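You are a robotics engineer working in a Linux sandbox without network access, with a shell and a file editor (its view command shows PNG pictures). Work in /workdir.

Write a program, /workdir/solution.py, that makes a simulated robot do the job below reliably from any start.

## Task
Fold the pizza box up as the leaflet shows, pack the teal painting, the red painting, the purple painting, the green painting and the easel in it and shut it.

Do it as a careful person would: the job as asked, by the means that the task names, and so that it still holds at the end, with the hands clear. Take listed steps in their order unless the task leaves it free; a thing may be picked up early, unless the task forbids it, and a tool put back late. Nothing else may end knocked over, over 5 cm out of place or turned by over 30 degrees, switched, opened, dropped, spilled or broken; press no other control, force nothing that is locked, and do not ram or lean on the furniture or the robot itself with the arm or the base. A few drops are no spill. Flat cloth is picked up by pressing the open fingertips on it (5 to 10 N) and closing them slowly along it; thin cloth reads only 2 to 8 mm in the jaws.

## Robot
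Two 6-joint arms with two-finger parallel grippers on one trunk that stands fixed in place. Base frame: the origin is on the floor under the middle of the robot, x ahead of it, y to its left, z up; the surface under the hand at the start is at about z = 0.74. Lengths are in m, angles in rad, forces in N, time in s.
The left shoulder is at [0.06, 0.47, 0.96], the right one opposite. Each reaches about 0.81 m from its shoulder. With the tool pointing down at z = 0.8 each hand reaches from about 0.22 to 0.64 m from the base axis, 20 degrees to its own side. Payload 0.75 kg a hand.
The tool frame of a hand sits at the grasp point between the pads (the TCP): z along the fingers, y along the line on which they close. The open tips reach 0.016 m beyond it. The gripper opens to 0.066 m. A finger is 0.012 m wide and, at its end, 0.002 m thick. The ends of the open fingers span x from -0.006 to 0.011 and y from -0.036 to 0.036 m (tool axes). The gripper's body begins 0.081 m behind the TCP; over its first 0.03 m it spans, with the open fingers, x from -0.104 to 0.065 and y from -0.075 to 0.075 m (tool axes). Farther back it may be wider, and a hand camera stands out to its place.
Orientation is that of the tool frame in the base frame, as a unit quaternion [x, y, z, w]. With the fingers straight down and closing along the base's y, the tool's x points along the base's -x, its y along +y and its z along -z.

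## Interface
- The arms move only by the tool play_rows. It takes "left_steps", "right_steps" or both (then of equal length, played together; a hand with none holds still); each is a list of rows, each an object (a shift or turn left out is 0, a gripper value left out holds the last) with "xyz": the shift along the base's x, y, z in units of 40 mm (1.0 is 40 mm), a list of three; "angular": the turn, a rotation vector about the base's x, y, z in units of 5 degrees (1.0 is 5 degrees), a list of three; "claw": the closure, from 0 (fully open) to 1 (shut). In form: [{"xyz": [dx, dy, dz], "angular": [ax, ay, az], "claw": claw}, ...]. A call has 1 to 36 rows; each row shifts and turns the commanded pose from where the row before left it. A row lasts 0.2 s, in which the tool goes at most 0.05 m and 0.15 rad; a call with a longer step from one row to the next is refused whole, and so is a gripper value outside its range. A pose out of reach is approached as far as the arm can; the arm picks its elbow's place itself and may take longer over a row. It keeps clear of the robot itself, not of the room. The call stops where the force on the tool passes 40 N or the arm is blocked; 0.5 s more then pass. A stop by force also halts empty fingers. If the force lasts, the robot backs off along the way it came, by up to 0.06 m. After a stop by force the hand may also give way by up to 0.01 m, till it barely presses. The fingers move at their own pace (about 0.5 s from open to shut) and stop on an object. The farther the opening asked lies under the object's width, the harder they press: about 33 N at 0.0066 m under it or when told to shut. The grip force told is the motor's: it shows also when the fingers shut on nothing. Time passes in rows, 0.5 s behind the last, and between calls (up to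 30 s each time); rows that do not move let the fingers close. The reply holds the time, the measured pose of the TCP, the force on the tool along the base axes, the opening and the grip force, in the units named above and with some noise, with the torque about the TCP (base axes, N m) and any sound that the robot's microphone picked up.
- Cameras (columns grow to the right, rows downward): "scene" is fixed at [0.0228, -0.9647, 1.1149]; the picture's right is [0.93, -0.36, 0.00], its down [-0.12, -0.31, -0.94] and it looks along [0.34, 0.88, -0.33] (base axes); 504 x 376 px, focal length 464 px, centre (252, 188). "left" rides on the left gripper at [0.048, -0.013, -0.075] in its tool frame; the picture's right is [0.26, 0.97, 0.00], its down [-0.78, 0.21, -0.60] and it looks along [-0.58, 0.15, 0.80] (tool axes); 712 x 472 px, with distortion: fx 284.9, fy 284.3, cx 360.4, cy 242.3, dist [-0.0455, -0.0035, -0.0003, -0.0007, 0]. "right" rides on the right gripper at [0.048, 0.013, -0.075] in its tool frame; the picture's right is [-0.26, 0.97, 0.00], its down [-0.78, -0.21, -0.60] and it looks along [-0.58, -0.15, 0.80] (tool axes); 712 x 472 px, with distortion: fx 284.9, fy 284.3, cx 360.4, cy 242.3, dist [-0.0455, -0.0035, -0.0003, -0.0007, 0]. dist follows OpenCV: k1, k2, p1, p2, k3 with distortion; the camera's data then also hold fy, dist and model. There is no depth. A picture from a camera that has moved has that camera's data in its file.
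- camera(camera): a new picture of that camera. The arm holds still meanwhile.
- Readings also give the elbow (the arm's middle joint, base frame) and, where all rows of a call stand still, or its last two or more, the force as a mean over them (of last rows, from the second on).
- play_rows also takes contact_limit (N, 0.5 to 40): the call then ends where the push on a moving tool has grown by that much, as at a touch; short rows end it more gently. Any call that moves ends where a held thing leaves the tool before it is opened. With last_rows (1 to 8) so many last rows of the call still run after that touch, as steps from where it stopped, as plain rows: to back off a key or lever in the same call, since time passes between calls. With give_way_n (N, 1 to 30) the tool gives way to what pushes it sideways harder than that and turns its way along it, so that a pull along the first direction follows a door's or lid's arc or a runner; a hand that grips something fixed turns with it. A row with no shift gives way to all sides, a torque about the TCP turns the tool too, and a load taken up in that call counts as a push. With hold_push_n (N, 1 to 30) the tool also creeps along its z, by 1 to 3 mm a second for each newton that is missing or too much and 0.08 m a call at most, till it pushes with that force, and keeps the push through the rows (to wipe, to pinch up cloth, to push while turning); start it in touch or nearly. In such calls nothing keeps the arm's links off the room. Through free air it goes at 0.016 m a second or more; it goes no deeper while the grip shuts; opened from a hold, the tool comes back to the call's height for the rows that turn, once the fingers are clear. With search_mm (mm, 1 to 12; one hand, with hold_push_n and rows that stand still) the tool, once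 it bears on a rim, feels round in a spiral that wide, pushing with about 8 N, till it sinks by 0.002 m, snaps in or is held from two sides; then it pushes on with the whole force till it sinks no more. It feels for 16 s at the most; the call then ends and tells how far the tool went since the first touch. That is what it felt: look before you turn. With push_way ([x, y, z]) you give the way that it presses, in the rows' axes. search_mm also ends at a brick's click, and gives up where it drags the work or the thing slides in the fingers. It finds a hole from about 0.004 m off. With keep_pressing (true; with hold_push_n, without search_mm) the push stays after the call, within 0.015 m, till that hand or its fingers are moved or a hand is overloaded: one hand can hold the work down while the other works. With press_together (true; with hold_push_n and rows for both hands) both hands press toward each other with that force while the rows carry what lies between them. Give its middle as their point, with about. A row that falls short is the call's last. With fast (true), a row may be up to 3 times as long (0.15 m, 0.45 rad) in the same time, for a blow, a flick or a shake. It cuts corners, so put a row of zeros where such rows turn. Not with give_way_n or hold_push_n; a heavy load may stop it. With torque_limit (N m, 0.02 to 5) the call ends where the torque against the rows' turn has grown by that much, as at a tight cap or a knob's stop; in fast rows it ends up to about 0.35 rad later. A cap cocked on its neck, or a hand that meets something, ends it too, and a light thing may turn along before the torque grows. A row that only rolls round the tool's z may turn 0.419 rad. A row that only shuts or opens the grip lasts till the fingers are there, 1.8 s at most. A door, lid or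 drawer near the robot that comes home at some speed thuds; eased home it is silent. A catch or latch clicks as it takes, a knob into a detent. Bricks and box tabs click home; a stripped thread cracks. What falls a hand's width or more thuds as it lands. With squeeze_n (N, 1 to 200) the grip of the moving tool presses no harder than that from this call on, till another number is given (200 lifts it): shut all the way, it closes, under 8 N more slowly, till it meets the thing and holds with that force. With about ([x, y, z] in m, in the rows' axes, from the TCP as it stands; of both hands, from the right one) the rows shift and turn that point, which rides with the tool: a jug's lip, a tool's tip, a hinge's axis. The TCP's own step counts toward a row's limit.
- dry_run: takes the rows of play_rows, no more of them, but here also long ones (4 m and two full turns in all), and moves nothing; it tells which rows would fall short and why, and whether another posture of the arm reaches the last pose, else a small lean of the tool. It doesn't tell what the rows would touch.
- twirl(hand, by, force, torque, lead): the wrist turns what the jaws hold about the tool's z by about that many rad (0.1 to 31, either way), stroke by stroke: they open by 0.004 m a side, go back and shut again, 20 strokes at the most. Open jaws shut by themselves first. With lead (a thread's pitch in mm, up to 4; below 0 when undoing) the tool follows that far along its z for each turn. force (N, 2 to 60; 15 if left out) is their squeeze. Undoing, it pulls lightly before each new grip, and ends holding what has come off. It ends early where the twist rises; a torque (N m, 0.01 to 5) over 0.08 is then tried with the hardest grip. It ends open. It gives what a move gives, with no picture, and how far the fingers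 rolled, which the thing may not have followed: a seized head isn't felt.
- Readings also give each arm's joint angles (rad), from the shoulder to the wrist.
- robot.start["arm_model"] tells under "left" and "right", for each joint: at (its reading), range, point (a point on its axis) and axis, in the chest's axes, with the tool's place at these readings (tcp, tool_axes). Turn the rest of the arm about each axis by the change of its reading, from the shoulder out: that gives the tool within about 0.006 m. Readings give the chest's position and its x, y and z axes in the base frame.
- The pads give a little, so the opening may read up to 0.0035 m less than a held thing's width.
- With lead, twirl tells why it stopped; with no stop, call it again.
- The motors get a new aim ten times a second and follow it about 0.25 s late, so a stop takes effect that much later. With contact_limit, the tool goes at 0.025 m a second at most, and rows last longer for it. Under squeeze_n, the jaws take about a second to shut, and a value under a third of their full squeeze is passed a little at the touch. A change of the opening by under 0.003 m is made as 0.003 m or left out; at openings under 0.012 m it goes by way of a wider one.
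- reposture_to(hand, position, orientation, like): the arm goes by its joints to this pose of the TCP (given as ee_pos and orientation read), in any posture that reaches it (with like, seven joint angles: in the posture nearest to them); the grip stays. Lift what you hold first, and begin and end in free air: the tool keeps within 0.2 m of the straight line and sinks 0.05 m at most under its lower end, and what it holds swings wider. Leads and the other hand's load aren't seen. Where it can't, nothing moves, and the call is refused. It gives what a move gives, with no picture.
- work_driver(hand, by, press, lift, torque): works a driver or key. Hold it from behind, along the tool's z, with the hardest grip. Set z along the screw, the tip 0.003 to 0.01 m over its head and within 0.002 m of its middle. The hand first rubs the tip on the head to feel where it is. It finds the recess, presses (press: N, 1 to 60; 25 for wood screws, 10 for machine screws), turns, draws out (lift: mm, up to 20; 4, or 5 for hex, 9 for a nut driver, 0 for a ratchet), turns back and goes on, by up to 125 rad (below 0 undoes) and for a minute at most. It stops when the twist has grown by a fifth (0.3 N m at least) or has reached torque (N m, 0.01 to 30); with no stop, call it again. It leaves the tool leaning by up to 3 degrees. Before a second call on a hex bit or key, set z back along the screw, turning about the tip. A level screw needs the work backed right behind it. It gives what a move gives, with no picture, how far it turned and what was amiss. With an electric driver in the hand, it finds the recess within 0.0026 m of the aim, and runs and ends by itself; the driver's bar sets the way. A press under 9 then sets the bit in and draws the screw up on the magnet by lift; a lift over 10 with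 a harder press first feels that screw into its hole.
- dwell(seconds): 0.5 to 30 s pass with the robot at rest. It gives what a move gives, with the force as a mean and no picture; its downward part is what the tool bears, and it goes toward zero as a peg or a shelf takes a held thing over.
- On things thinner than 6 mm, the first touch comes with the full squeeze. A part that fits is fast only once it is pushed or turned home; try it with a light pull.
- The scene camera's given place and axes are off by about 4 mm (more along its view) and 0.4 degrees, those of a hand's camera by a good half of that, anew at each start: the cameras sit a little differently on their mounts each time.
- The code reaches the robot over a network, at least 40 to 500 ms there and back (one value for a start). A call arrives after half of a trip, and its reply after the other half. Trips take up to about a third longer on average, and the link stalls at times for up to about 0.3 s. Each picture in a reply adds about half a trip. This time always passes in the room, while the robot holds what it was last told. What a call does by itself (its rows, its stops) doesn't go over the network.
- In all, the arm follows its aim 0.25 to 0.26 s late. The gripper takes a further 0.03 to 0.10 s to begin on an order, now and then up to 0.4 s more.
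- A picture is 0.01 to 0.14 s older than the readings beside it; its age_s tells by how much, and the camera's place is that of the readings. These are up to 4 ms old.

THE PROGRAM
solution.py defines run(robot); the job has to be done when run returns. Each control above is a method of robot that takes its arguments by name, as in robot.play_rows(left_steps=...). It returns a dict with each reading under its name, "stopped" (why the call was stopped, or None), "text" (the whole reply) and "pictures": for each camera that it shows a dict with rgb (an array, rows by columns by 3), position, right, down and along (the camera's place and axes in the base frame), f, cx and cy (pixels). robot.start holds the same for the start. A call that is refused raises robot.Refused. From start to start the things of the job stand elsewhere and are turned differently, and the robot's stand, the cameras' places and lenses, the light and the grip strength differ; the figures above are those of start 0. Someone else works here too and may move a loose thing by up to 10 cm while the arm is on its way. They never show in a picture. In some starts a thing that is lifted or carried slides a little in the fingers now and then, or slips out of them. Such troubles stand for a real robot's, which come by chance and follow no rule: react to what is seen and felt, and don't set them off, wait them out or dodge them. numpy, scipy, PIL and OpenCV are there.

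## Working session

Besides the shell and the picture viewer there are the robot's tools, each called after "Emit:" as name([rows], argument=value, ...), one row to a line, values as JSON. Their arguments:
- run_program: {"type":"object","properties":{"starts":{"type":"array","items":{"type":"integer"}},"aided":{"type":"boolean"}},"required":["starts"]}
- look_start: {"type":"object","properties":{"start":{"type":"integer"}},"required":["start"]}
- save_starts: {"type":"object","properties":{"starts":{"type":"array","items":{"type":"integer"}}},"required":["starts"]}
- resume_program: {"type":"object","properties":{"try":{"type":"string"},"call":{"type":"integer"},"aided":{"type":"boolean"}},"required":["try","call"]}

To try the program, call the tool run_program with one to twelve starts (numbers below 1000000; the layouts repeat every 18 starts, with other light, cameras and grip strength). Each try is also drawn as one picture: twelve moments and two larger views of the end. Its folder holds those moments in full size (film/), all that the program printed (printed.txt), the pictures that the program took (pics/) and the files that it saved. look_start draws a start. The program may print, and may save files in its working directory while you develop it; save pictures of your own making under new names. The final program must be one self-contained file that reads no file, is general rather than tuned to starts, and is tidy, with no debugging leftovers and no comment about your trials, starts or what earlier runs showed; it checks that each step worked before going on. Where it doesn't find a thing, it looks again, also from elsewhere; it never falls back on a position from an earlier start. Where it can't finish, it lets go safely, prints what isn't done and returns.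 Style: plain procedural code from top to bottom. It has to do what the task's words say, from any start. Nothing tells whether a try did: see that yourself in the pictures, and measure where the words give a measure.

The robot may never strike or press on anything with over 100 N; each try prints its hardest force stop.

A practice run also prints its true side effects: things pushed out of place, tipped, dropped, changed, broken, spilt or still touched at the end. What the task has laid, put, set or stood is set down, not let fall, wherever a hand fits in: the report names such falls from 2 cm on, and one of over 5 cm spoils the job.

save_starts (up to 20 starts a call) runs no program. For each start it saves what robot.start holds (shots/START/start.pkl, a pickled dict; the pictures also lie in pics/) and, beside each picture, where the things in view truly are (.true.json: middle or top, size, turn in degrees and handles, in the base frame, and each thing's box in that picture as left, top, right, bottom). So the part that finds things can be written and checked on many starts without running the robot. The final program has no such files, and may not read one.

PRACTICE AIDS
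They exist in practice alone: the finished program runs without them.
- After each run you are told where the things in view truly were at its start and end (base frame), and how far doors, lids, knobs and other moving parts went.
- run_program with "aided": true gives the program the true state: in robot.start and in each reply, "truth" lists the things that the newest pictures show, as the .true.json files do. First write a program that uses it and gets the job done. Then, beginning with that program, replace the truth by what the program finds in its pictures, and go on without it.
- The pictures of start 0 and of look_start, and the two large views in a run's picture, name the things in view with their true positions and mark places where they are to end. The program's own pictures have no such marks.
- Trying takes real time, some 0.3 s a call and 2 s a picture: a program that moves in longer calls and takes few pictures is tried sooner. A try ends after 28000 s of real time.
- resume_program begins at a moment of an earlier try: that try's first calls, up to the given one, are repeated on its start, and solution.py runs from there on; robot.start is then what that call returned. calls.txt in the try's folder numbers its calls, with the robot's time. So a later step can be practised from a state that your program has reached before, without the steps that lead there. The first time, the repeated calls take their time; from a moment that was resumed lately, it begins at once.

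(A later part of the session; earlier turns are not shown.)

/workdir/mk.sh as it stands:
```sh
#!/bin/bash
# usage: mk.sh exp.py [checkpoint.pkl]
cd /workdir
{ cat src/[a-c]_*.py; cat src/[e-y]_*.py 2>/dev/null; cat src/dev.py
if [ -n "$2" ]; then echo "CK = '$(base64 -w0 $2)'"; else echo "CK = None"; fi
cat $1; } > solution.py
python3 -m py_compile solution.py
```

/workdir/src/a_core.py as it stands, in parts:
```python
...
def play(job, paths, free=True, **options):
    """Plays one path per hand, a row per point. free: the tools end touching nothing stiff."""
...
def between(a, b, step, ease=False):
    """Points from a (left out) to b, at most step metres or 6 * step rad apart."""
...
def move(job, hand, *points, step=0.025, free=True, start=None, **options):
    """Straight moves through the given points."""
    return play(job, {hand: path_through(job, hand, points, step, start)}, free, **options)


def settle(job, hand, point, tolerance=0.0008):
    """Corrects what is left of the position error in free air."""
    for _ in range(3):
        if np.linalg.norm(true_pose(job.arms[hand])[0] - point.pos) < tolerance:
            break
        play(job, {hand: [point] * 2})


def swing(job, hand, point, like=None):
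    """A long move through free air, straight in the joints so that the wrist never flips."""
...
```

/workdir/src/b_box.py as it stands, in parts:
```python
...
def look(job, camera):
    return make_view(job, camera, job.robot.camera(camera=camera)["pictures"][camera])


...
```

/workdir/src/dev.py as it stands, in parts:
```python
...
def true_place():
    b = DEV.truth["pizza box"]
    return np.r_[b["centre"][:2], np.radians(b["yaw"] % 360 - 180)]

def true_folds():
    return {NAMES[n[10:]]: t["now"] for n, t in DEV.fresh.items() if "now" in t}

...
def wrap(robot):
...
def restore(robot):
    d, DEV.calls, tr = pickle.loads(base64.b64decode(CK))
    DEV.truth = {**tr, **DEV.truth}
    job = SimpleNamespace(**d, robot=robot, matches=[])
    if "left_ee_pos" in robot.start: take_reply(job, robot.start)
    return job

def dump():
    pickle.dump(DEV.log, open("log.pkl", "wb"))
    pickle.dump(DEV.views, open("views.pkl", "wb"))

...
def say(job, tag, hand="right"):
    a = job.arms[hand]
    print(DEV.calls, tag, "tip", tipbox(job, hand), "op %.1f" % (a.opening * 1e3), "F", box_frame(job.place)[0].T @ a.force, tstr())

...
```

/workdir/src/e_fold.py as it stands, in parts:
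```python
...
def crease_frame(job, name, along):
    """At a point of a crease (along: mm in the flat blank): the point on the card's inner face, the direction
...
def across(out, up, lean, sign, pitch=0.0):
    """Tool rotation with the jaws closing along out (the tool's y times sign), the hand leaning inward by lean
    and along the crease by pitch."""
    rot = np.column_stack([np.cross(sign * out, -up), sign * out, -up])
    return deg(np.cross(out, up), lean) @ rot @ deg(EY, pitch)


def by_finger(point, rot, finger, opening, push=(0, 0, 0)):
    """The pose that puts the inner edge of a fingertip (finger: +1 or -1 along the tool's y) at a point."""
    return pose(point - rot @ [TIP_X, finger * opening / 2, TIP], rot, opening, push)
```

Emit:
resume_program(try="007_start16", call=36, aided=true)

```text
start 16: the program ran to its end; ended at 129 s after 21 calls; force stops 0; side effects: none; picture: runs/008_start16/film.png
truly, at the start (base frame, m): pizza box middle [0.383, -0.211, 0.741], turned -171.0 degrees; teal painting middle [0.462, 0.14, 0.757], turned -74.0 degrees; pizza box inside top [0.384, -0.213, 0.743], turned -171.0 degrees; red painting middle [0.487, 0.054, 0.757], turned -73.0 degrees; purple painting middle [0.553, 0.167, 0.757], turned -75.0 degrees; green painting middle [0.579, 0.081, 0.757], turned -72.0 degrees; easel middle [0.657, 0.151, 0.758], turned -74.0 degrees; pizza box front wall middle [0.366, -0.097, 0.741], turned to -0.0 degrees (shut 90.0, open 0.0); pizza box wall top middle [0.362, -0.07, 0.741], turned to -0.0 degrees (shut 90.0, open 0.0); pizza box left side middle [0.503, -0.193, 0.741], turned to 0.0 degrees (shut 90.0, open 0.0); pizza box right side middle [0.264, -0.23, 0.741], turned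 to 0.0 degrees (shut 90.0, open 0.0); pizza box inner wall middle [0.358, -0.043, 0.741], turned to 0.0 degrees (shut 90.0, open 0.0); pizza box back wall middle [0.401, -0.326, 0.741], turned to -0.0 degrees (shut 90.0, open 0.0); pizza box left front ear middle [0.485, -0.077, 0.741], turned to -0.0 degrees (shut 90.0, open 0.0); pizza box right front ear middle [0.246, -0.114, 0.741], turned to -0.0 degrees (shut 90.0, open 0.0); pizza box left back ear middle [0.52, -0.307, 0.741], turned to 0.0 degrees (shut 90.0, open 0.0)
truly, at the end (base frame, m): pizza box middle [0.387, -0.21, 0.741], turned -172.0 degrees; teal painting middle [0.462, 0.14, 0.757], turned -74.0 degrees; pizza box inside top [0.387, -0.212, 0.743], turned -172.0 degrees; red painting middle [0.488, 0.054, 0.757], turned -73.0 degrees; purple painting middle [0.553, 0.167, 0.757], turned -75.0 degrees; green painting middle [0.579, 0.081, 0.757], turned -72.0 degrees; easel middle [0.657, 0.151, 0.758], turned -74.0 degrees; pizza box right side middle [0.267, -0.228, 0.742], turned to 0.4 degrees (shut 90.0, open 0.0); pizza box right front ear middle [0.25, -0.112, 0.742], turned to -0.0 degrees (shut 90.0, open 0.0); pizza box right back ear middle [0.285, -0.342, 0.742], turned to 0.0 degrees (shut 90.0, open 0.0); pizza box front wall middle [0.37, -0.096, 0.742], turned to 0.1 degrees (shut 90.0, open 0.0); pizza box back wall middle [0.404, -0.325, 0.742], turned to 0.0 degrees (shut 90.0, open 0.0); pizza box wall top middle [0.366, -0.069, 0.742], turned to 0.0 degrees (shut 90.0, open 0.0); pizza box inner wall middle [0.362, -0.042, 0.742], turned to 0.0 degrees (shut 90.0, open 0.0); pizza box right lid wing middle [0.311, -0.454, 0.742], turned to 0.0 degrees (shut 90.0, open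 0.0); pizza box left side middle [0.506, -0.193, 0.742], turned to 0.0 degrees (shut 90.0, open 0.0)
truly, parts that move: pizza box front wall turns from 90 (shut) to 0 (open) degrees: -0 at the start, -0 to 0.1 on the way, 0.1 at the end; pizza box wall top turns from 90 (shut) to 0 (open) degrees: -0 at the start, -0 to -0 on the way, 0 at the end; pizza box left side turns from 90 (shut) to 0 (open) degrees: 0 at the start, 0 to 0 on the way, 0 at the end; pizza box right side turns from 90 (shut) to 0 (open) degrees: 0 at the start, 0 to 3.5 on the way, 0.4 at the end; pizza box inner wall turns from 90 (shut) to 0 (open) degrees: 0 at the start, 0 to 0 on the way, 0 at the end; pizza box back wall turns from 90 (shut) to 0 (open) degrees: -0 at the start, -0 to -0 on the way, 0 at the end; pizza box left front ear turns from 90 (shut) to 0 (open) degrees: -0 at the start, -0 to -0 on the way, -0 at the end; pizza box right front ear turns from 90 (shut) to 0 (open) degrees: -0 at the start, -0 to -0 on the way, -0 at the end
[ 0.9  0.4  2.3 -0.1  0.5 -0.7]
42 hover tip [-120.9    4.6   10.3] op 57.6 F [-1.2 -1.4  1.2] box 383 -211 741 yaw 9 tilt 0 | 
44 down tip [-121.8    5.4    0.4] op 57.3 F [-2.8 -3.9  8.1] box 383 -211 741 yaw 9 tilt 0 | 
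45 squeeze tip [-119.1    5.3    0.2] op 49.2 F [-6.  -4.6  7.8] box 384 -211 741 yaw 9 tilt 0 | 
47 lean 2 tip [-118.1    5.5    2.5] op 45.9 F [-7.2 -4.5  8.3] box 386 -211 741 yaw 9 tilt 0 | ns=4
48 lean 7 tip [-116.     4.9    4. ] op 28.2 F [-1.6 -1.8  2.4] box 385 -211 742 yaw 9 tilt 0 | 
49 lean 12 tip [-115.7    4.7    5.3] op 0.0 F [-5.2 -4.1  2.6] box 385 -211 742 yaw 9 tilt 0 | 
50 lean 20 tip [-115.2    4.1    9.1] op 0.0 F [-6.3 -3.1  2.5] box 385 -211 742 yaw 9 tilt 0 | 
51 lean 30 tip [-114.1    3.6   12.5] op 0.0 F [-4.3 -3.8  3.3] box 385 -211 742 yaw 9 tilt 0 | 
52 lean 40 tip [-111.5    4.4   16.6] op 0.0 F [-6.  -2.4  3.1] box 385 -211 742 yaw 9 tilt 0 | 
55 open tip [-118.6    6.9   24.2] op 65.7 F [ 6.3  3.  -1.7] box 387 -210 741 yaw 8 tilt 0 | 
56 up tip [-128.1    5.7   55.6] op 66.0 F [ 5.7  2.8 -5.5] box 387 -210 741 yaw 8 tilt 0 | 
57 wait tip [-128.1    5.7   55.6] op 66.0 F [ 5.7  2.8 -5.5] box 387 -210 741 yaw 8 tilt 0 |
```

```bash
cd /workdir; cat > dev/x2.py <<'E'

def attempt(job,name,along,sign,push,sq,inset,leans,step,lean0=-3):
    h='right'
    job.place=job.place0+(true_place()-job.true0)
    print('--',name,push,sq,inset,leans,step)
    c,out,up=crease_frame(job,name,along)
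    A=c-inset*out
    R=across(out,up,lean0,sign); op=0.054+inset
    move(job,h,by_finger(A+0.03*up,R,-sign,op),squeeze_n=200)
    p=by_finger(A+0.006*up,R,-sign,op); move(job,h,p); settle(job,h,p)
    move(job,h,by_finger(A,R,-sign,op,-push*up),step=0.004,free=False); say(job,'down')
    p=by_finger(A,R,-sign,0.049+inset,-push*up); p.opening=0
    play(job,{h:[p]*6},free=False,squeeze_n=sq); say(job,'squeeze')
    op=job.arms[h].opening
    for lean in leans:
        q=by_finger(A,across(out,up,lean,sign),-sign,op,-push*up); q.opening=0
        move(job,h,q,step=step,free=False,start=p); p=q; say(job,'lean %d'%lean)
        if job.arms[h].opening<0.03: break
    q=by_finger(A,p.rot,-sign,0.066,-0.002*up); move(job,h,q,step=0.004,free=False,start=p); say(job,'open')
    q=by_finger(A+0.03*up+0.01*out,p.rot,-sign,0.066); move(job,h,q,step=0.01); say(job,'up')
    return true_folds().get(name,0)
def run(robot):
    job = restore(wrap(robot)); h='right'
    job.place0=job.place.copy(); job.true0=true_place()
    name='near side'
    c,out,up=crease_frame(job,name,0)
    swing(job,h,by_finger(c+0.1*up,across(out,up,0,1),-1,0.06)); look(job,h)
    for args in ((0.007,2,0.006,(5,12,22,35),0.008),(0.008,5,0.006,(5,12,22,35),0.008),(0.010,8,0.006,(12,25,35),0.015)):
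        if attempt(job,name,0,1,*args)>4: break
    look(job,'scene')
    dump()
E
./mk.sh dev/x2.py runs/007_start16/ck_cal.pkl
```

```text
(no output)
```

Emit:
resume_program(try="007_start16", call=36, aided=true)

```text
start 16: the program ran to its end; ended at 134 s after 26 calls; force stops 0; side effects: none; picture: runs/009_start16/film.png
truly, at the start (base frame, m): pizza box middle [0.383, -0.211, 0.741], turned -171.0 degrees; teal painting middle [0.462, 0.14, 0.757], turned -74.0 degrees; pizza box inside top [0.384, -0.213, 0.743], turned -171.0 degrees; red painting middle [0.487, 0.054, 0.757], turned -73.0 degrees; purple painting middle [0.553, 0.167, 0.757], turned -75.0 degrees; green painting middle [0.579, 0.081, 0.757], turned -72.0 degrees; easel middle [0.657, 0.151, 0.758], turned -74.0 degrees; pizza box front wall middle [0.366, -0.097, 0.741], turned to -0.0 degrees (shut 90.0, open 0.0); pizza box wall top middle [0.362, -0.07, 0.741], turned to -0.0 degrees (shut 90.0, open 0.0); pizza box left side middle [0.503, -0.193, 0.741], turned to 0.0 degrees (shut 90.0, open 0.0); pizza box right side middle [0.264, -0.23, 0.741], turned to 0.0 degrees (shut 90.0, open 0.0); pizza box inner wall middle [0.358, -0.043, 0.741], turned to 0.0 degrees (shut 90.0, open 0.0); pizza box back wall middle [0.401, -0.326, 0.741], turned to -0.0 degrees (shut 90.0, open 0.0); pizza box left front ear middle [0.485, -0.077, 0.741], turned to -0.0 degrees (shut 90.0, open 0.0); pizza box right front ear middle [0.246, -0.114, 0.741], turned to -0.0 degrees (shut 90.0, open 0.0); pizza box left back ear middle [0.52, -0.307, 0.741], turned to 0.0 degrees (shut 90.0, open 0.0)
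truly, at the end (base frame, m): pizza box middle [0.39, -0.209, 0.742], turned -171.0 degrees; teal painting middle [0.462, 0.141, 0.757], turned -74.0 degrees; pizza box inside top [0.39, -0.211, 0.743], turned -171.0 degrees; red painting middle [0.488, 0.054, 0.757], turned -73.0 degrees; easel middle [0.657, 0.151, 0.758], turned -74.0 degrees; pizza box right side middle [0.271, -0.229, 0.744], turned to 6.5 degrees (shut 90.0, open 0.0); pizza box right front ear middle [0.252, -0.113, 0.744], turned to 0.0 degrees (shut 90.0, open 0.0); pizza box right back ear middle [0.29, -0.342, 0.744], turned to 0.0 degrees (shut 90.0, open 0.0); pizza box front wall middle [0.371, -0.095, 0.742], turned to 0.1 degrees (shut 90.0, open 0.0); pizza box back wall middle [0.409, -0.323, 0.742], turned to -0.0 degrees (shut 90.0, open 0.0); pizza box wall top middle [0.366, -0.068, 0.742], turned to -0.0 degrees (shut 90.0, open 0.0); pizza box inner wall middle [0.362, -0.041, 0.742], turned to -0.0 degrees (shut 90.0, open 0.0); pizza box right lid wing middle [0.318, -0.453, 0.742], turned to 0.0 degrees (shut 90.0, open 0.0); pizza box left side middle [0.509, -0.189, 0.742], turned to 0.0 degrees (shut 90.0, open 0.0); pizza box lid middle [0.427, -0.432, 0.741], turned to -0.0 degrees (shut 90.0, open 0.0); pizza box left front ear middle [0.49, -0.073, 0.742], turned to 0.0 degrees (shut 90.0, open 0.0)
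truly, parts that move: pizza box front wall turns from 90 (shut) to 0 (open) degrees: -0 at the start, -0 to 0.1 on the way, 0.1 at the end; pizza box wall top turns from 90 (shut) to 0 (open) degrees: -0 at the start, -0 to -0 on the way, -0 at the end; pizza box left side turns from 90 (shut) to 0 (open) degrees: 0 at the start, 0 to 0 on the way, 0 at the end; pizza box right side turns from 90 (shut) to 0 (open) degrees: 0 at the start, 0 to 17.6 on the way, 6.5 at the end; pizza box inner wall turns from 90 (shut) to 0 (open) degrees: 0 at the start, 0 to 0 on the way, -0 at the end; pizza box back wall turns from 90 (shut) to 0 (open) degrees: -0 at the start, -0 to -0 on the way, -0 at the end; pizza box left front ear turns from 90 (shut) to 0 (open) degrees: -0 at the start, -0 to -0 on the way, 0 at the end; pizza box right front ear turns from 90 (shut) to 0 (open) degrees: -0 at the start, -0 to -0 on the way, 0 at the end
-- near side 0.007 2 0.006 (5, 12, 22, 35) 0.008
42 down tip [-119.9    3.8   -0.1] op 58.5 F [-6.5 -4.1 29.6] box 383 -211 741 yaw 9 tilt 0 | 
43 squeeze tip [-117.2    3.9    0.1] op 53.1 F [-10.3  -7.7  21. ] box 384 -211 741 yaw 9 tilt 0 | 
44 lean 5 tip [-116.6    4.1    3.8] op 52.8 F [-11.   -8.5  21.8] box 384 -211 741 yaw 9 tilt 0 | ns=9
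45 lean 12 tip [-111.5    4.6    5.9] op 39.6 F [ 1.  -1.9  7.9] box 383 -211 741 yaw 9 tilt 0 | 
46 lean 22 tip [-114.7    4.     6.6] op 15.3 F [-6.4 -2.6  2.3] box 377 -210 742 yaw 10 tilt 0 | 
47 open tip [-122.4    7.8   14.4] op 65.7 F [ 4.9  5.3 -1.1] box 390 -210 741 yaw 9 tilt 0 | 
48 up tip [-130.3    5.    44.4] op 66.0 F [ 6.6  4.4 -6.1] box 390 -210 742 yaw 9 tilt 0 | 
-- near side 0.008 5 0.006 (5, 12, 22, 35) 0.008
54 down tip [-118.4    3.5   -0.2] op 59.1 F [-3.8 -3.  28.6] box 390 -210 741 yaw 9 tilt 0 | 
55 squeeze tip [-116.8    3.6    0.1] op 55.5 F [-6.7 -3.5 10.6] box 390 -210 741 yaw 9 tilt 0 | 
56 lean 5 tip [-116.6    3.9    3.8] op 54.9 F [-12.   -8.7  24.1] box 390 -210 741 yaw 9 tilt 0 | ns=10
57 lean 12 tip [-115.6    3.9    7.3] op 54.6 F [-10.   -8.2  21.2] box 390 -210 741 yaw 9 tilt 0 | ns=18
58 lean 22 tip [-111.     3.9   10.3] op 42.9 F [-1.2 -1.2 10.2] box 388 -210 741 yaw 9 tilt 0 | ns=6
59 lean 35 tip [-112.4    3.1   12. ] op 15.9 F [-7.1 -3.6  3.1] box 385 -210 742 yaw 10 tilt 0 | ns=6
60 open tip [-117.2    5.9   22. ] op 65.7 F [ 2.2  0.9 -1.6] box 390 -209 741 yaw 9 tilt 0 | ns=6
61 up tip [-127.4    3.8   52.2] op 66.0 F [ 4.9  3.1 -6.7] box 390 -209 742 yaw 9 tilt 0 | ns=6
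```

```bash
cd /workdir; cat > dev/x2.py <<'E'

def roll_path(A,out,up,sign,l0,l1,op,push,dl,cmd=0):
    n=int(abs(l1-l0)/dl)+1; P=[]
    for l in np.linspace(l0,l1,n+1)[1:]:
        q=by_finger(A,across(out,up,l,sign),-sign,op,-push*up); q.opening=cmd; P.append(q)
    return P
def run(robot):
    job = restore(wrap(robot)); h='right'; arm=job.arms[h]
    name='near side'; sign=1; push=0.0045; inset=0.005; sq=6
    c,out,up=crease_frame(job,name,0)
    swing(job,h,by_finger(c+0.1*up,across(out,up,0,1),-1,0.06)); look(job,h)
    A=c-inset*out
    R=across(out,up,-3,sign); op=0.053+inset
    p=by_finger(A+0.006*up,R,-sign,op); move(job,h,p); settle(job,h,p)
    move(job,h,by_finger(A,R,-sign,op,-push*up),step=0.004,free=False); say(job,'down')
    lean=-3
    for stroke in range(3):
        th=np.radians(true_folds()[name]); op=inset+0.0485*np.cos(th)+0.0015*np.sin(th)
        if stroke==2: op=0.003
        p0=by_finger(A,across(out,up,lean,sign),-sign,arm.opening,-push*up)
        p=by_finger(A,across(out,up,lean,sign),-sign,op,-push*up); P=between(p0,p,0.002); 
        P[-1].opening=0
        play(job,{h:P+P[-1:]*3},free=False,squeeze_n=sq); say(job,'squeeze')
        l1=(32,35,18)[stroke]
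        play(job,{h:roll_path(A,out,up,sign,lean,l1,arm.opening,push,7)},free=False); say(job,'lean'); look(job,'scene')
        p0=by_finger(A,across(out,up,l1,sign),-sign,arm.opening,-push*up)
        op=min(0.066,arm.opening+0.012)
        p=by_finger(A,across(out,up,l1,sign),-sign,op,-push*up)
        move(job,h,p,step=0.003,free=False,start=p0); say(job,'open')
        lean=0
        play(job,{h:roll_path(A,out,up,sign,l1,lean,op,push,7,op)},free=False); say(job,'back')
    q=by_finger(A+0.06*up,across(out,up,0,sign),-sign,op); move(job,h,q,step=0.01); say(job,'up')
    job.robot.dwell(seconds=10); look(job,h); say(job,'wait')
    look(job,'scene')
    dump()
E
./mk.sh dev/x2.py runs/007_start16/ck_cal.pkl
```

```text
(no output)
```

Emit:
resume_program(try="007_start16", call=36, aided=true)

```text
start 16: the program ran to its end; ended at 137 s after 24 calls; force stops 0; side effects: none; picture: runs/010_start16/film.png
truly, at the start (base frame, m): pizza box middle [0.383, -0.211, 0.741], turned -171.0 degrees; teal painting middle [0.462, 0.14, 0.757], turned -74.0 degrees; pizza box inside top [0.384, -0.213, 0.743], turned -171.0 degrees; red painting middle [0.487, 0.054, 0.757], turned -73.0 degrees; purple painting middle [0.553, 0.167, 0.757], turned -75.0 degrees; green painting middle [0.579, 0.081, 0.757], turned -72.0 degrees; easel middle [0.657, 0.151, 0.758], turned -74.0 degrees; pizza box front wall middle [0.366, -0.097, 0.741], turned to -0.0 degrees (shut 90.0, open 0.0); pizza box wall top middle [0.362, -0.07, 0.741], turned to -0.0 degrees (shut 90.0, open 0.0); pizza box left side middle [0.503, -0.193, 0.741], turned to 0.0 degrees (shut 90.0, open 0.0); pizza box right side middle [0.264, -0.23, 0.741], turned to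 0.0 degrees (shut 90.0, open 0.0); pizza box inner wall middle [0.358, -0.043, 0.741], turned to 0.0 degrees (shut 90.0, open 0.0); pizza box back wall middle [0.401, -0.326, 0.741], turned to -0.0 degrees (shut 90.0, open 0.0); pizza box left front ear middle [0.485, -0.077, 0.741], turned to -0.0 degrees (shut 90.0, open 0.0); pizza box right front ear middle [0.246, -0.114, 0.741], turned to -0.0 degrees (shut 90.0, open 0.0); pizza box left back ear middle [0.52, -0.307, 0.741], turned to 0.0 degrees (shut 90.0, open 0.0)
truly, at the end (base frame, m): pizza box middle [0.393, -0.207, 0.742], turned -170.0 degrees; teal painting middle [0.463, 0.141, 0.757], turned -73.0 degrees; pizza box inside top [0.393, -0.209, 0.743], turned -170.0 degrees; red painting middle [0.488, 0.055, 0.757], turned -73.0 degrees; easel middle [0.658, 0.152, 0.758], turned -74.0 degrees; pizza box right side middle [0.274, -0.229, 0.741], turned to -0.0 degrees (shut 90.0, open 0.0); pizza box right front ear middle [0.254, -0.113, 0.742], turned to 0.0 degrees (shut 90.0, open 0.0); pizza box right back ear middle [0.295, -0.342, 0.742], turned to 0.0 degrees (shut 90.0, open 0.0); pizza box front wall middle [0.372, -0.093, 0.742], turned to 0.1 degrees (shut 90.0, open 0.0); pizza box back wall middle [0.413, -0.321, 0.742], turned to -0.0 degrees (shut 90.0, open 0.0); pizza box wall top middle [0.368, -0.067, 0.742], turned to -0.0 degrees (shut 90.0, open 0.0); pizza box inner wall middle [0.363, -0.04, 0.742], turned to -0.0 degrees (shut 90.0, open 0.0); pizza box left side middle [0.512, -0.186, 0.742], turned to 0.0 degrees (shut 90.0, open 0.0); pizza box right lid wing middle [0.325, -0.453, 0.742], turned to 0.0 degrees (shut 90.0, open 0.0); pizza box left front ear middle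 [0.491, -0.07, 0.742], turned to 0.0 degrees (shut 90.0, open 0.0); pizza box lid middle [0.433, -0.43, 0.741], turned to 0.0 degrees (shut 90.0, open 0.0)
truly, parts that move: pizza box front wall turns from 90 (shut) to 0 (open) degrees: -0 at the start, -0 to 0.1 on the way, 0.1 at the end; pizza box wall top turns from 90 (shut) to 0 (open) degrees: -0 at the start, -0 to -0 on the way, -0 at the end; pizza box left side turns from 90 (shut) to 0 (open) degrees: 0 at the start, 0 to 0 on the way, 0 at the end; pizza box right side turns from 90 (shut) to 0 (open) degrees: 0 at the start, 0 to 0.1 on the way, -0 at the end; pizza box inner wall turns from 90 (shut) to 0 (open) degrees: 0 at the start, 0 to 0 on the way, -0 at the end; pizza box back wall turns from 90 (shut) to 0 (open) degrees: -0 at the start, -0 to -0 on the way, -0 at the end; pizza box left front ear turns from 90 (shut) to 0 (open) degrees: -0 at the start, -0 to -0 on the way, 0 at the end; pizza box right front ear turns from 90 (shut) to 0 (open) degrees: -0 at the start, -0 to -0 on the way, 0 at the end
41 down tip [-121.     1.8    0.1] op 59.1 F [-4.  -3.7 12.1] box 383 -211 741 yaw 9 tilt 0 | 
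42 squeeze tip [-118.3    3.6    0.3] op 48.3 F [-4.1 -5.1  9.7] box 385 -211 741 yaw 8 tilt 0 | 
43 lean tip [-111.6    3.3   13.1] op 22.2 F [-4.7 -3.1  3.6] box 387 -210 742 yaw 9 tilt 0 | 
45 open tip [-107.8    4.    11.1] op 33.3 F [3.3 1.1 2.3] box 388 -210 741 yaw 9 tilt 0 | 
46 back tip [-110.2    6.9    1.7] op 34.5 F [2.8 3.5 0.7] box 388 -210 742 yaw 9 tilt 0 | 
47 squeeze tip [-116.1    6.3    2. ] op 32.4 F [ 3.2  2.9 -1. ] box 386 -210 742 yaw 9 tilt 0 | 
48 lean tip [-103.8    3.5    8.7] op 0.0 F [-5.9 -4.   2.9] box 388 -210 742 yaw 9 tilt 0 | 
50 open tip [-95.6   4.2   5.6] op 11.1 F [ 4.3  2.3 -2.4] box 390 -209 741 yaw 10 tilt 0 | 
51 back tip [-96.8   6.5   1.9] op 11.7 F [4.2 2.9 1.6] box 390 -209 741 yaw 10 tilt 0 | 
52 squeeze tip [-95.2   4.2   1.7] op 0.9 F [-10.  -6.  15.] box 391 -209 741 yaw 10 tilt 0 | 
53 lean tip [-94.7   4.5   2.3] op 0.0 F [-7.8 -5.  10.1] box 391 -209 741 yaw 10 tilt 0 | 
55 open tip [-97.1   4.9   4.1] op 11.4 F [3.4 3.9 0.5] box 393 -207 741 yaw 10 tilt 0 | 
56 back tip [-97.1   5.1   2. ] op 12.6 F [3.6 4.  1. ] box 393 -207 741 yaw 10 tilt 0 | 
57 up tip [-96.6   3.6  62.1] op 12.0 F [ 0.7  0.1 -6.8] box 393 -207 742 yaw 10 tilt 0 | 
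59 wait tip [-96.6   3.6  62.1] op 12.0 F [ 0.7  0.1 -6.8] box 393 -207 742 yaw 10 tilt 0 |
```

```bash
cd /workdir && ls -la . src dev runs && cat mk.sh && cat src/a_core.py
```

```text
.:
total 100
drwxr-xr-x 10 agent agent  4096 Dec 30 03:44 .
drwxr-xr-x 22 root  root   4096 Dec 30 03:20 ..
drwxr-xr-x  2 agent agent  4096 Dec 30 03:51 __pycache__
drwxr-xr-x  2 agent agent  4096 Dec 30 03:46 dev
-rwxr-xr-x  1 agent agent   269 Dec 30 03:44 mk.sh
drwxr-xr-x  2 agent agent  4096 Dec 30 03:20 pics
drwxr-xr-x 12 agent agent  4096 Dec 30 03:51 runs
drwxr-xr-x 20 agent agent  4096 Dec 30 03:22 shots
-rw-r--r--  1 agent agent 54578 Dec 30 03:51 solution.py
drwxr-xr-x  2 agent agent  4096 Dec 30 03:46 src
drwxr-xr-x  3 agent agent  4096 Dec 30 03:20 start0
drwxr-xr-x  2 agent agent  4096 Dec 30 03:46 tmp

dev:
total 36
drwxr-xr-x  2 agent agent 4096 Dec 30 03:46 .
drwxr-xr-x 10 agent agent 4096 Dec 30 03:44 ..
-rw-r--r--  1 agent agent 2664 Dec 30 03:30 boxm.py
-rw-r--r--  1 agent agent 1696 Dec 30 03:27 e1.py
-rw-r--r--  1 agent agent 1646 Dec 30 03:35 e2.py
-rw-r--r--  1 agent agent 1154 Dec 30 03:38 e3.py
-rw-r--r--  1 agent agent 1723 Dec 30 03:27 kin.py
-rw-r--r--  1 agent agent 1558 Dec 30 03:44 x1.py
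-rw-r--r--  1 agent agent 1835 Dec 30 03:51 x2.py

runs:
total 48
drwxr-xr-x 12 agent agent 4096 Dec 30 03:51 .
drwxr-xr-x 10 agent agent 4096 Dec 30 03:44 ..
drwxr-xr-x  4 agent agent 4096 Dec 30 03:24 002_start0
drwxr-xr-x  4 agent agent 4096 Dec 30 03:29 003_start1
drwxr-xr-x  4 agent agent 4096 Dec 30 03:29 003_start16
drwxr-xr-x  4 agent agent 4096 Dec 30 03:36 004_start16
drwxr-xr-x  4 agent agent 4096 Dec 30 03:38 005_start16
drwxr-xr-x  4 agent agent 4096 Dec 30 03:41 006_start16
drwxr-xr-x  4 agent agent 4096 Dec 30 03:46 007_start16
drwxr-xr-x  4 agent agent 4096 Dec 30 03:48 008_start16
drwxr-xr-x  4 agent agent 4096 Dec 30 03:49 009_start16
drwxr-xr-x  4 agent agent 4096 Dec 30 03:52 010_start16

src:
total 52
drwxr-xr-x  2 agent agent  4096 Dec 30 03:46 .
drwxr-xr-x 10 agent agent  4096 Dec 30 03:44 ..
-rw-r--r--  1 agent agent 13316 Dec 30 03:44 a_core.py
-rw-r--r--  1 agent agent 13609 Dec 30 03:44 b_box.py
-rw-r--r--  1 agent agent  2711 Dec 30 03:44 c_survey.py
-rw-r--r--  1 agent agent  3420 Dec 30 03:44 dev.py
-rw-r--r--  1 agent agent  1211 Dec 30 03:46 e_fold.py
#!/bin/bash
# usage: mk.sh exp.py [checkpoint.pkl]
cd /workdir
{ cat src/[a-c]_*.py; cat src/[e-y]_*.py 2>/dev/null; cat src/dev.py
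if [ -n "$2" ]; then echo "CK = '$(base64 -w0 $2)'"; else echo "CK = None"; fi
cat $1; } > solution.py
python3 -m py_compile solution.py
"""Fold a pizza box from its flat blank, pack four paintings and an easel in it, and shut it."""
from types import SimpleNamespace

import cv2
import numpy as np
from scipy.ndimage import map_coordinates
from scipy.optimize import least_squares
from scipy.spatial.transform import Rotation

HANDS = ("left", "right")
JOINTS = [0, 1, 3, 4, 5, 6]     # the third of the seven listed joints is a dummy
TABLE = 0.74
TIP = 0.016                     # the fingertips lie this far beyond the TCP
JAW = 0.066
EX, EY, EZ = np.eye(3)
DOWN = np.diag([-1.0, 1.0, -1.0])


class Failed(Exception):
    """A step could not be done."""


# ---------------------------------------------------------------- rotations

def turn(axis, angle):
    """Rotation matrix about a unit axis (angle in rad)."""
    x, y, z = axis
    c, s = np.cos(angle), np.sin(angle)
    k = 1 - c
    return np.array([[c + x * x * k, x * y * k - z * s, x * z * k + y * s],
                     [y * x * k + z * s, c + y * y * k, y * z * k - x * s],
                     [z * x * k - y * s, z * y * k + x * s, c + z * z * k]])


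def deg(axis, angle):
    return turn(axis, np.radians(angle))


def from_vec(vec):
    angle = np.linalg.norm(vec)
    return turn(np.asarray(vec) / angle, angle) if angle > 1e-12 else np.eye(3)


def to_vec(rot):
    vec = 0.5 * np.array([rot[2, 1] - rot[1, 2], rot[0, 2] - rot[2, 0], rot[1, 0] - rot[0, 1]])
    sine, cosine = np.linalg.norm(vec), 0.5 * (np.trace(rot) - 1)
    if cosine < -0.9:
        return Rotation.from_matrix(rot).as_rotvec()
    return vec * (np.arctan2(sine, cosine) / sine) if sine > 1e-12 else vec


def nearest_rotation(matrix):
    u, _, vt = np.linalg.svd(matrix)
    return u @ vt


def unit(vec):
    return np.asarray(vec, float) / np.linalg.norm(vec)


def mm(*values):
    return np.array(values, float) / 1000


# ---------------------------------------------------------------- arm model

# The tool rests short of its command: per joint by friction (against the last motion) and by sag.
# Parameters: command offset (6), friction (6), sag per N m (4), friction per N m (2).
LAG_GUESS = 1e-3 * np.array([0, 0, 0, 0, 0, 0, 2.4, 4, 8.3, 2.2, 3.6, 2.6, -2.1, -2.4, -11, -6, 1.25, -0.55])
LAG_SPREAD = 1e-3 * np.array([4, 4, 4, 10, 10, 10, 1, 2.5, 2.5, 1, 1.5, 1, 0.4, 0.6, 3, 2, 0.3, 0.3])
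# The readings are off by joint zeros (6) and flex per N m (2); the camera by its mount (3 + 3).
FLAW_GUESS = np.r_[np.zeros(6), -0.0008, -0.0014, np.zeros(6)]
FLAW_SPREAD = np.r_[0.01, 0.015, 0.015, 0.04, 0.04, 0.05, 0.0006, 0.001, [0.002] * 3, [0.004] * 3]


def make_arm(start, hand):
    model = start["arm_model"][hand]
    chest, origin = np.array(start["chest axes"]).T, np.array(start["chest position"])
    axes = np.array(model["axis"])[JOINTS] @ chest.T
    arm = SimpleNamespace(
        hand=hand, at=np.array(model["at"])[JOINTS], limits=np.array(model["range"])[JOINTS],
        points=np.array(model["point"])[JOINTS] @ chest.T + origin,
        axes=axes / np.linalg.norm(axes, axis=1)[:, None], tcp=chest @ model["tcp"] + origin,
        tool=nearest_rotation(chest @ np.array(model["tool_axes"]).T),
        flaw=FLAW_GUESS.copy(), lag=LAG_GUESS.copy(), lag_cov=np.diag(LAG_SPREAD ** 2), side=np.zeros(6))
    read_arm(arm, start)
    arm.command = command_for(arm, arm.q)
    arm.claw = 1 - arm.opening / JAW
    return arm


def chain(arm, q):
    """TCP position and rotation, and each joint's point and axis, at these joint angles."""
    rot, shift, points, axes = np.eye(3), np.zeros(3), [], []
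    for point, axis, angle in zip(arm.points, arm.axes, q - arm.at):
        points.append(rot @ point + shift)
        axes.append(rot @ axis)
        rot = rot @ turn(axis, angle)
        shift = points[-1] - rot @ point
    return rot @ arm.tcp + shift, rot @ arm.tool, np.array(points), np.array(axes)


def jacobian(pos, points, axes):
    return np.vstack([np.cross(axes, pos - points).T, axes.T])


def solve_joints(arm, pos, rot, q):
    """Joint angles near q for a pose, and what is left of the pose error."""
    for _ in range(50):
        p, r, points, axes = chain(arm, q)
        error = np.r_[pos - p, to_vec(rot @ r.T)]
        if np.abs(error).max() < 2e-5:
            break
        jac = jacobian(p, points, axes)
        step = np.linalg.solve(jac.T @ jac + 1e-5 * np.eye(6), jac.T @ error)
        q = np.clip(q + step * min(1, 0.3 / np.abs(step).max()), *arm.limits.T)
    return q, np.abs(error).max()


def weight_torques(arm, q):
    pos, rot, points, axes = chain(arm, q)
    torques = np.zeros(6)
    for count, centre, mass in ((2, (points[1] + points[2]) / 2, 0.8), (3, (points[2] + points[4]) / 2, 0.9),
                                (6, pos - 0.13 * rot[:, 2], 1.0)):
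        lever = centre - points[:count]
        torques[:count] += 9.81 * mass * (axes[:count, 1] * lever[:, 0] - axes[:count, 0] * lever[:, 1])
    return torques


def joint_error(flaw, torques):
    """True joint angles less the read ones."""
    return flaw[:6] + np.r_[0, flaw[6:8] * (torques[1:3] - [7.0, 4.0]), 0, 0, 0]


def read_arm(arm, reply):
    hand = arm.hand
    arm.read = np.array(reply[hand + "_ee_pos"]), Rotation.from_quat(reply[hand + "_orientation"]).as_matrix()
    arm.q = solve_joints(arm, *arm.read, np.array(reply[hand + "_joint angles"])[JOINTS])[0]
    arm.opening = reply[hand + "_opening"]
    arm.force = np.array(reply[hand + "_ft_force"])


def true_joints(arm):
    return arm.q + joint_error(arm.flaw, weight_torques(arm, arm.q))


def true_pose(arm):
    return chain(arm, true_joints(arm))[:2]


def lag_terms(arm, q):
    """Matrix from the lag parameters to the command's lead over the pose (position, rotation)."""
    pos, rot, points, axes = chain(arm, q)
    jac, torques = jacobian(pos, points, axes), weight_torques(arm, q)
    offset = np.eye(6)
    offset[3:, 3:] = rot
    return pos, rot, np.hstack([offset, jac * arm.side, (jac * torques)[:, 1:5],
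                                (jac * arm.side * np.abs(torques))[:, 1:3]])


def command_for(arm, q):
    pos, rot, terms = lag_terms(arm, q)
    lead = terms @ arm.lag
    return pos + lead[:3], from_vec(lead[3:]) @ rot


def learn_lag(arm):
    """Kalman update of the lag model from a move that ended in free air."""
    pos, rot, terms = lag_terms(arm, arm.q)
    lead = np.r_[arm.command[0] - pos, to_vec(arm.command[1] @ rot.T)]
    cov = arm.lag_cov + np.diag(np.r_[[0.0005] * 3, [0.001] * 3, np.zeros(12)] ** 2)
    spread = terms @ cov @ terms.T + np.diag(np.r_[[0.0006] * 3, [0.0025] * 3] ** 2)
    surprise = lead - terms @ arm.lag
    if surprise @ np.linalg.solve(spread, surprise) > 60:
        cov = cov + np.diag(np.r_[surprise[:3], [np.linalg.norm(surprise[3:])] * 3, np.zeros(12)] ** 2)
        spread = terms @ cov @ terms.T + np.diag(np.r_[[0.0006] * 3, [0.0025] * 3] ** 2)
    gain = cov @ terms.T @ np.linalg.inv(spread)
    arm.lag = arm.lag + gain @ surprise
    arm.lag_cov = cov - gain @ terms @ cov


# ---------------------------------------------------------------- motion

def take_reply(job, reply):
    job.reply = reply
    for arm in job.arms.values():
        read_arm(arm, reply)
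    return reply


def pose(pos, rot, opening=None, push=(0, 0, 0)):
    """A point of a path: true TCP pose, jaw opening, and how far the command lies beyond the pose."""
    return SimpleNamespace(pos=np.array(pos, float), rot=rot, opening=opening, push=np.array(push, float))


def commands_along(arm, path):
    """Commanded poses that make the true tool follow a path, with friction and sag allowed for."""
    q_true, anchor, commands = true_joints(arm), arm.q.copy(), []
    for point in path:
        q_true, miss = solve_joints(arm, point.pos, point.rot, q_true)
        if miss > 0.003:
            raise Failed("the %s arm cannot reach %s" % (arm.hand, np.round(point.pos, 3)))
        q = q_true - joint_error(arm.flaw, weight_torques(arm, q_true))
        reverse = (q - anchor) * arm.side < -0.0015
        onward = ((q - anchor) * arm.side > 0) | ((arm.side == 0) & (np.abs(q - anchor) > 0.0015))
        arm.side = np.where(reverse | onward, np.sign(q - anchor), arm.side)
        anchor = np.where(reverse | onward, q, anchor)
        pos, rot = command_for(arm, q)
        commands.append((pos + point.push, rot, point.opening))
    return commands


def play(job, paths, free=True, **options):
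    """Plays one path per hand, a row per point. free: the tools end touching nothing stiff."""
    count = max(len(path) for path in paths.values())
    commands = {hand: commands_along(job.arms[hand], path + path[-1:] * (count - len(path)))
                for hand, path in paths.items()}
    rows = {hand: [] for hand in paths}
    for index in range(count):
        steps = {}
        for hand in paths:
            arm, (pos, rot, opening) = job.arms[hand], commands[hand][index]
            claw = arm.claw if opening is None else float(np.clip(1 - opening / JAW, 0, 1))
            steps[hand] = pos - arm.command[0], to_vec(rot @ arm.command[1].T), claw
            arm.command, arm.claw = (pos, rot), claw
        parts = 1 + int(max(max(np.linalg.norm(s) / 0.048, np.linalg.norm(t) / 0.145) for s, t, _ in steps.values()))
        for hand, (shift, spin, claw) in steps.items():
            rows[hand] += [{"xyz": (shift / 0.04 / parts).tolist(),
                            "angular": (np.degrees(spin) / 5 / parts).tolist(), "claw": claw}] * parts
    total = len(rows[next(iter(rows))])
    for first in range(0, total, 36):
        steps = {hand + "_steps": hand_rows[first:first + 36] for hand, hand_rows in rows.items()}
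        reply = take_reply(job, job.robot.play_rows(**steps, **options))
        if reply["stopped"]:
            for hand in paths:
                arm = job.arms[hand]
                arm.side = np.zeros(6)
                arm.command, arm.claw = command_for(arm, arm.q), 1 - arm.opening / JAW
                arm.lag_cov[:6, :6] += np.diag(LAG_SPREAD[:6] ** 2)
            return False
    if free:
        for hand in paths:
            learn_lag(job.arms[hand])
    return True


def between(a, b, step, ease=False):
    """Points from a (left out) to b, at most step metres or 6 * step rad apart."""
    spin = to_vec(b.rot @ a.rot.T)
    size = max(np.linalg.norm(b.pos - a.pos) / step, np.linalg.norm(spin) / min(6 * step, 0.13),
               np.linalg.norm(b.push - a.push) / step)
    jaws = a.opening is not None and b.opening is not None
    if jaws:
        size = max(size, abs(b.opening - a.opening) / (2 * step))
    shares = list(np.linspace(0, 1, int(size) + 2)[1:])
    if ease and size > 1:
        shares[-1:] = [1 - 0.4 * shares[0], 1 - 0.1 * shares[0], 1]
    return [pose(a.pos + t * (b.pos - a.pos), from_vec(t * spin) @ a.rot,
                 a.opening + t * (b.opening - a.opening) if jaws else b.opening, a.push + t * (b.push - a.push))
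            for t in shares]


def path_through(job, hand, points, step, start=None):
    last, path = start or pose(*true_pose(job.arms[hand])), []
    for index, point in enumerate(points):
        path += between(last, point, step, ease=index == len(points) - 1 and step > 0.008)
        last = point
    return path


def move(job, hand, *points, step=0.025, free=True, start=None, **options):
    """Straight moves through the given points."""
    return play(job, {hand: path_through(job, hand, points, step, start)}, free, **options)


def settle(job, hand, point, tolerance=0.0008):
    """Corrects what is left of the position error in free air."""
    for _ in range(3):
        if np.linalg.norm(true_pose(job.arms[hand])[0] - point.pos) < tolerance:
            break
        play(job, {hand: [point] * 2})


def swing(job, hand, point, like=None):
    """A long move through free air, straight in the joints so that the wrist never flips."""
    arm = job.arms[hand]
    q0 = true_joints(arm)
    q1, miss = solve_joints(arm, point.pos, point.rot, posture_for(arm, point.pos, point.rot) if like is None else like)
    if miss > 0.003:
        raise Failed("the %s arm cannot reach %s" % (hand, np.round(point.pos, 3)))
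    count = 2 + int(max(np.abs(q1 - q0).max() / 0.11, np.linalg.norm(point.pos - chain(arm, q0)[0]) / 0.03))
    shares = list(np.linspace(0, 1, count + 1)[1:-1]) + [1 - 0.4 / count, 1 - 0.1 / count, 1]
    return play(job, {hand: [pose(*chain(arm, q0 + t * (q1 - q0))[:2], point.opening) for t in shares]})


def posture_for(arm, pos, rot):
    """A first guess of the joints for a pose: elbow up, wrist bent down."""
    wrist = pos - 0.2 * rot[:, 2] - arm.points[1]
    q = np.array([np.arctan2(wrist[1], wrist[0]) * arm.axes[0, 2], 0.4, 1.4, 0.0, 1.2, 0.0])
    reached = chain(arm, q)[1]
    lean = np.cross(reached[:, 2], rot[:, 2])
    spin = to_vec(rot @ (from_vec(lean) @ reached).T)
    q[5] = np.clip(spin @ rot[:, 2] * np.sign(chain(arm, q)[3][5] @ reached[:, 2]), -3, 3)
    return q


def reachable(arm, point, margin=0.05):
    """Joints for a pose if the arm gets there well inside its limits and off its singular postures."""
    q, miss = solve_joints(arm, point.pos, point.rot, posture_for(arm, point.pos, point.rot))
    inside = np.all(q > arm.limits[:, 0] + margin) and np.all(q < arm.limits[:, 1] - margin)
    return q if miss < 0.001 and inside and q[2] > 0.5 and q[4] > 0.2 else None
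```

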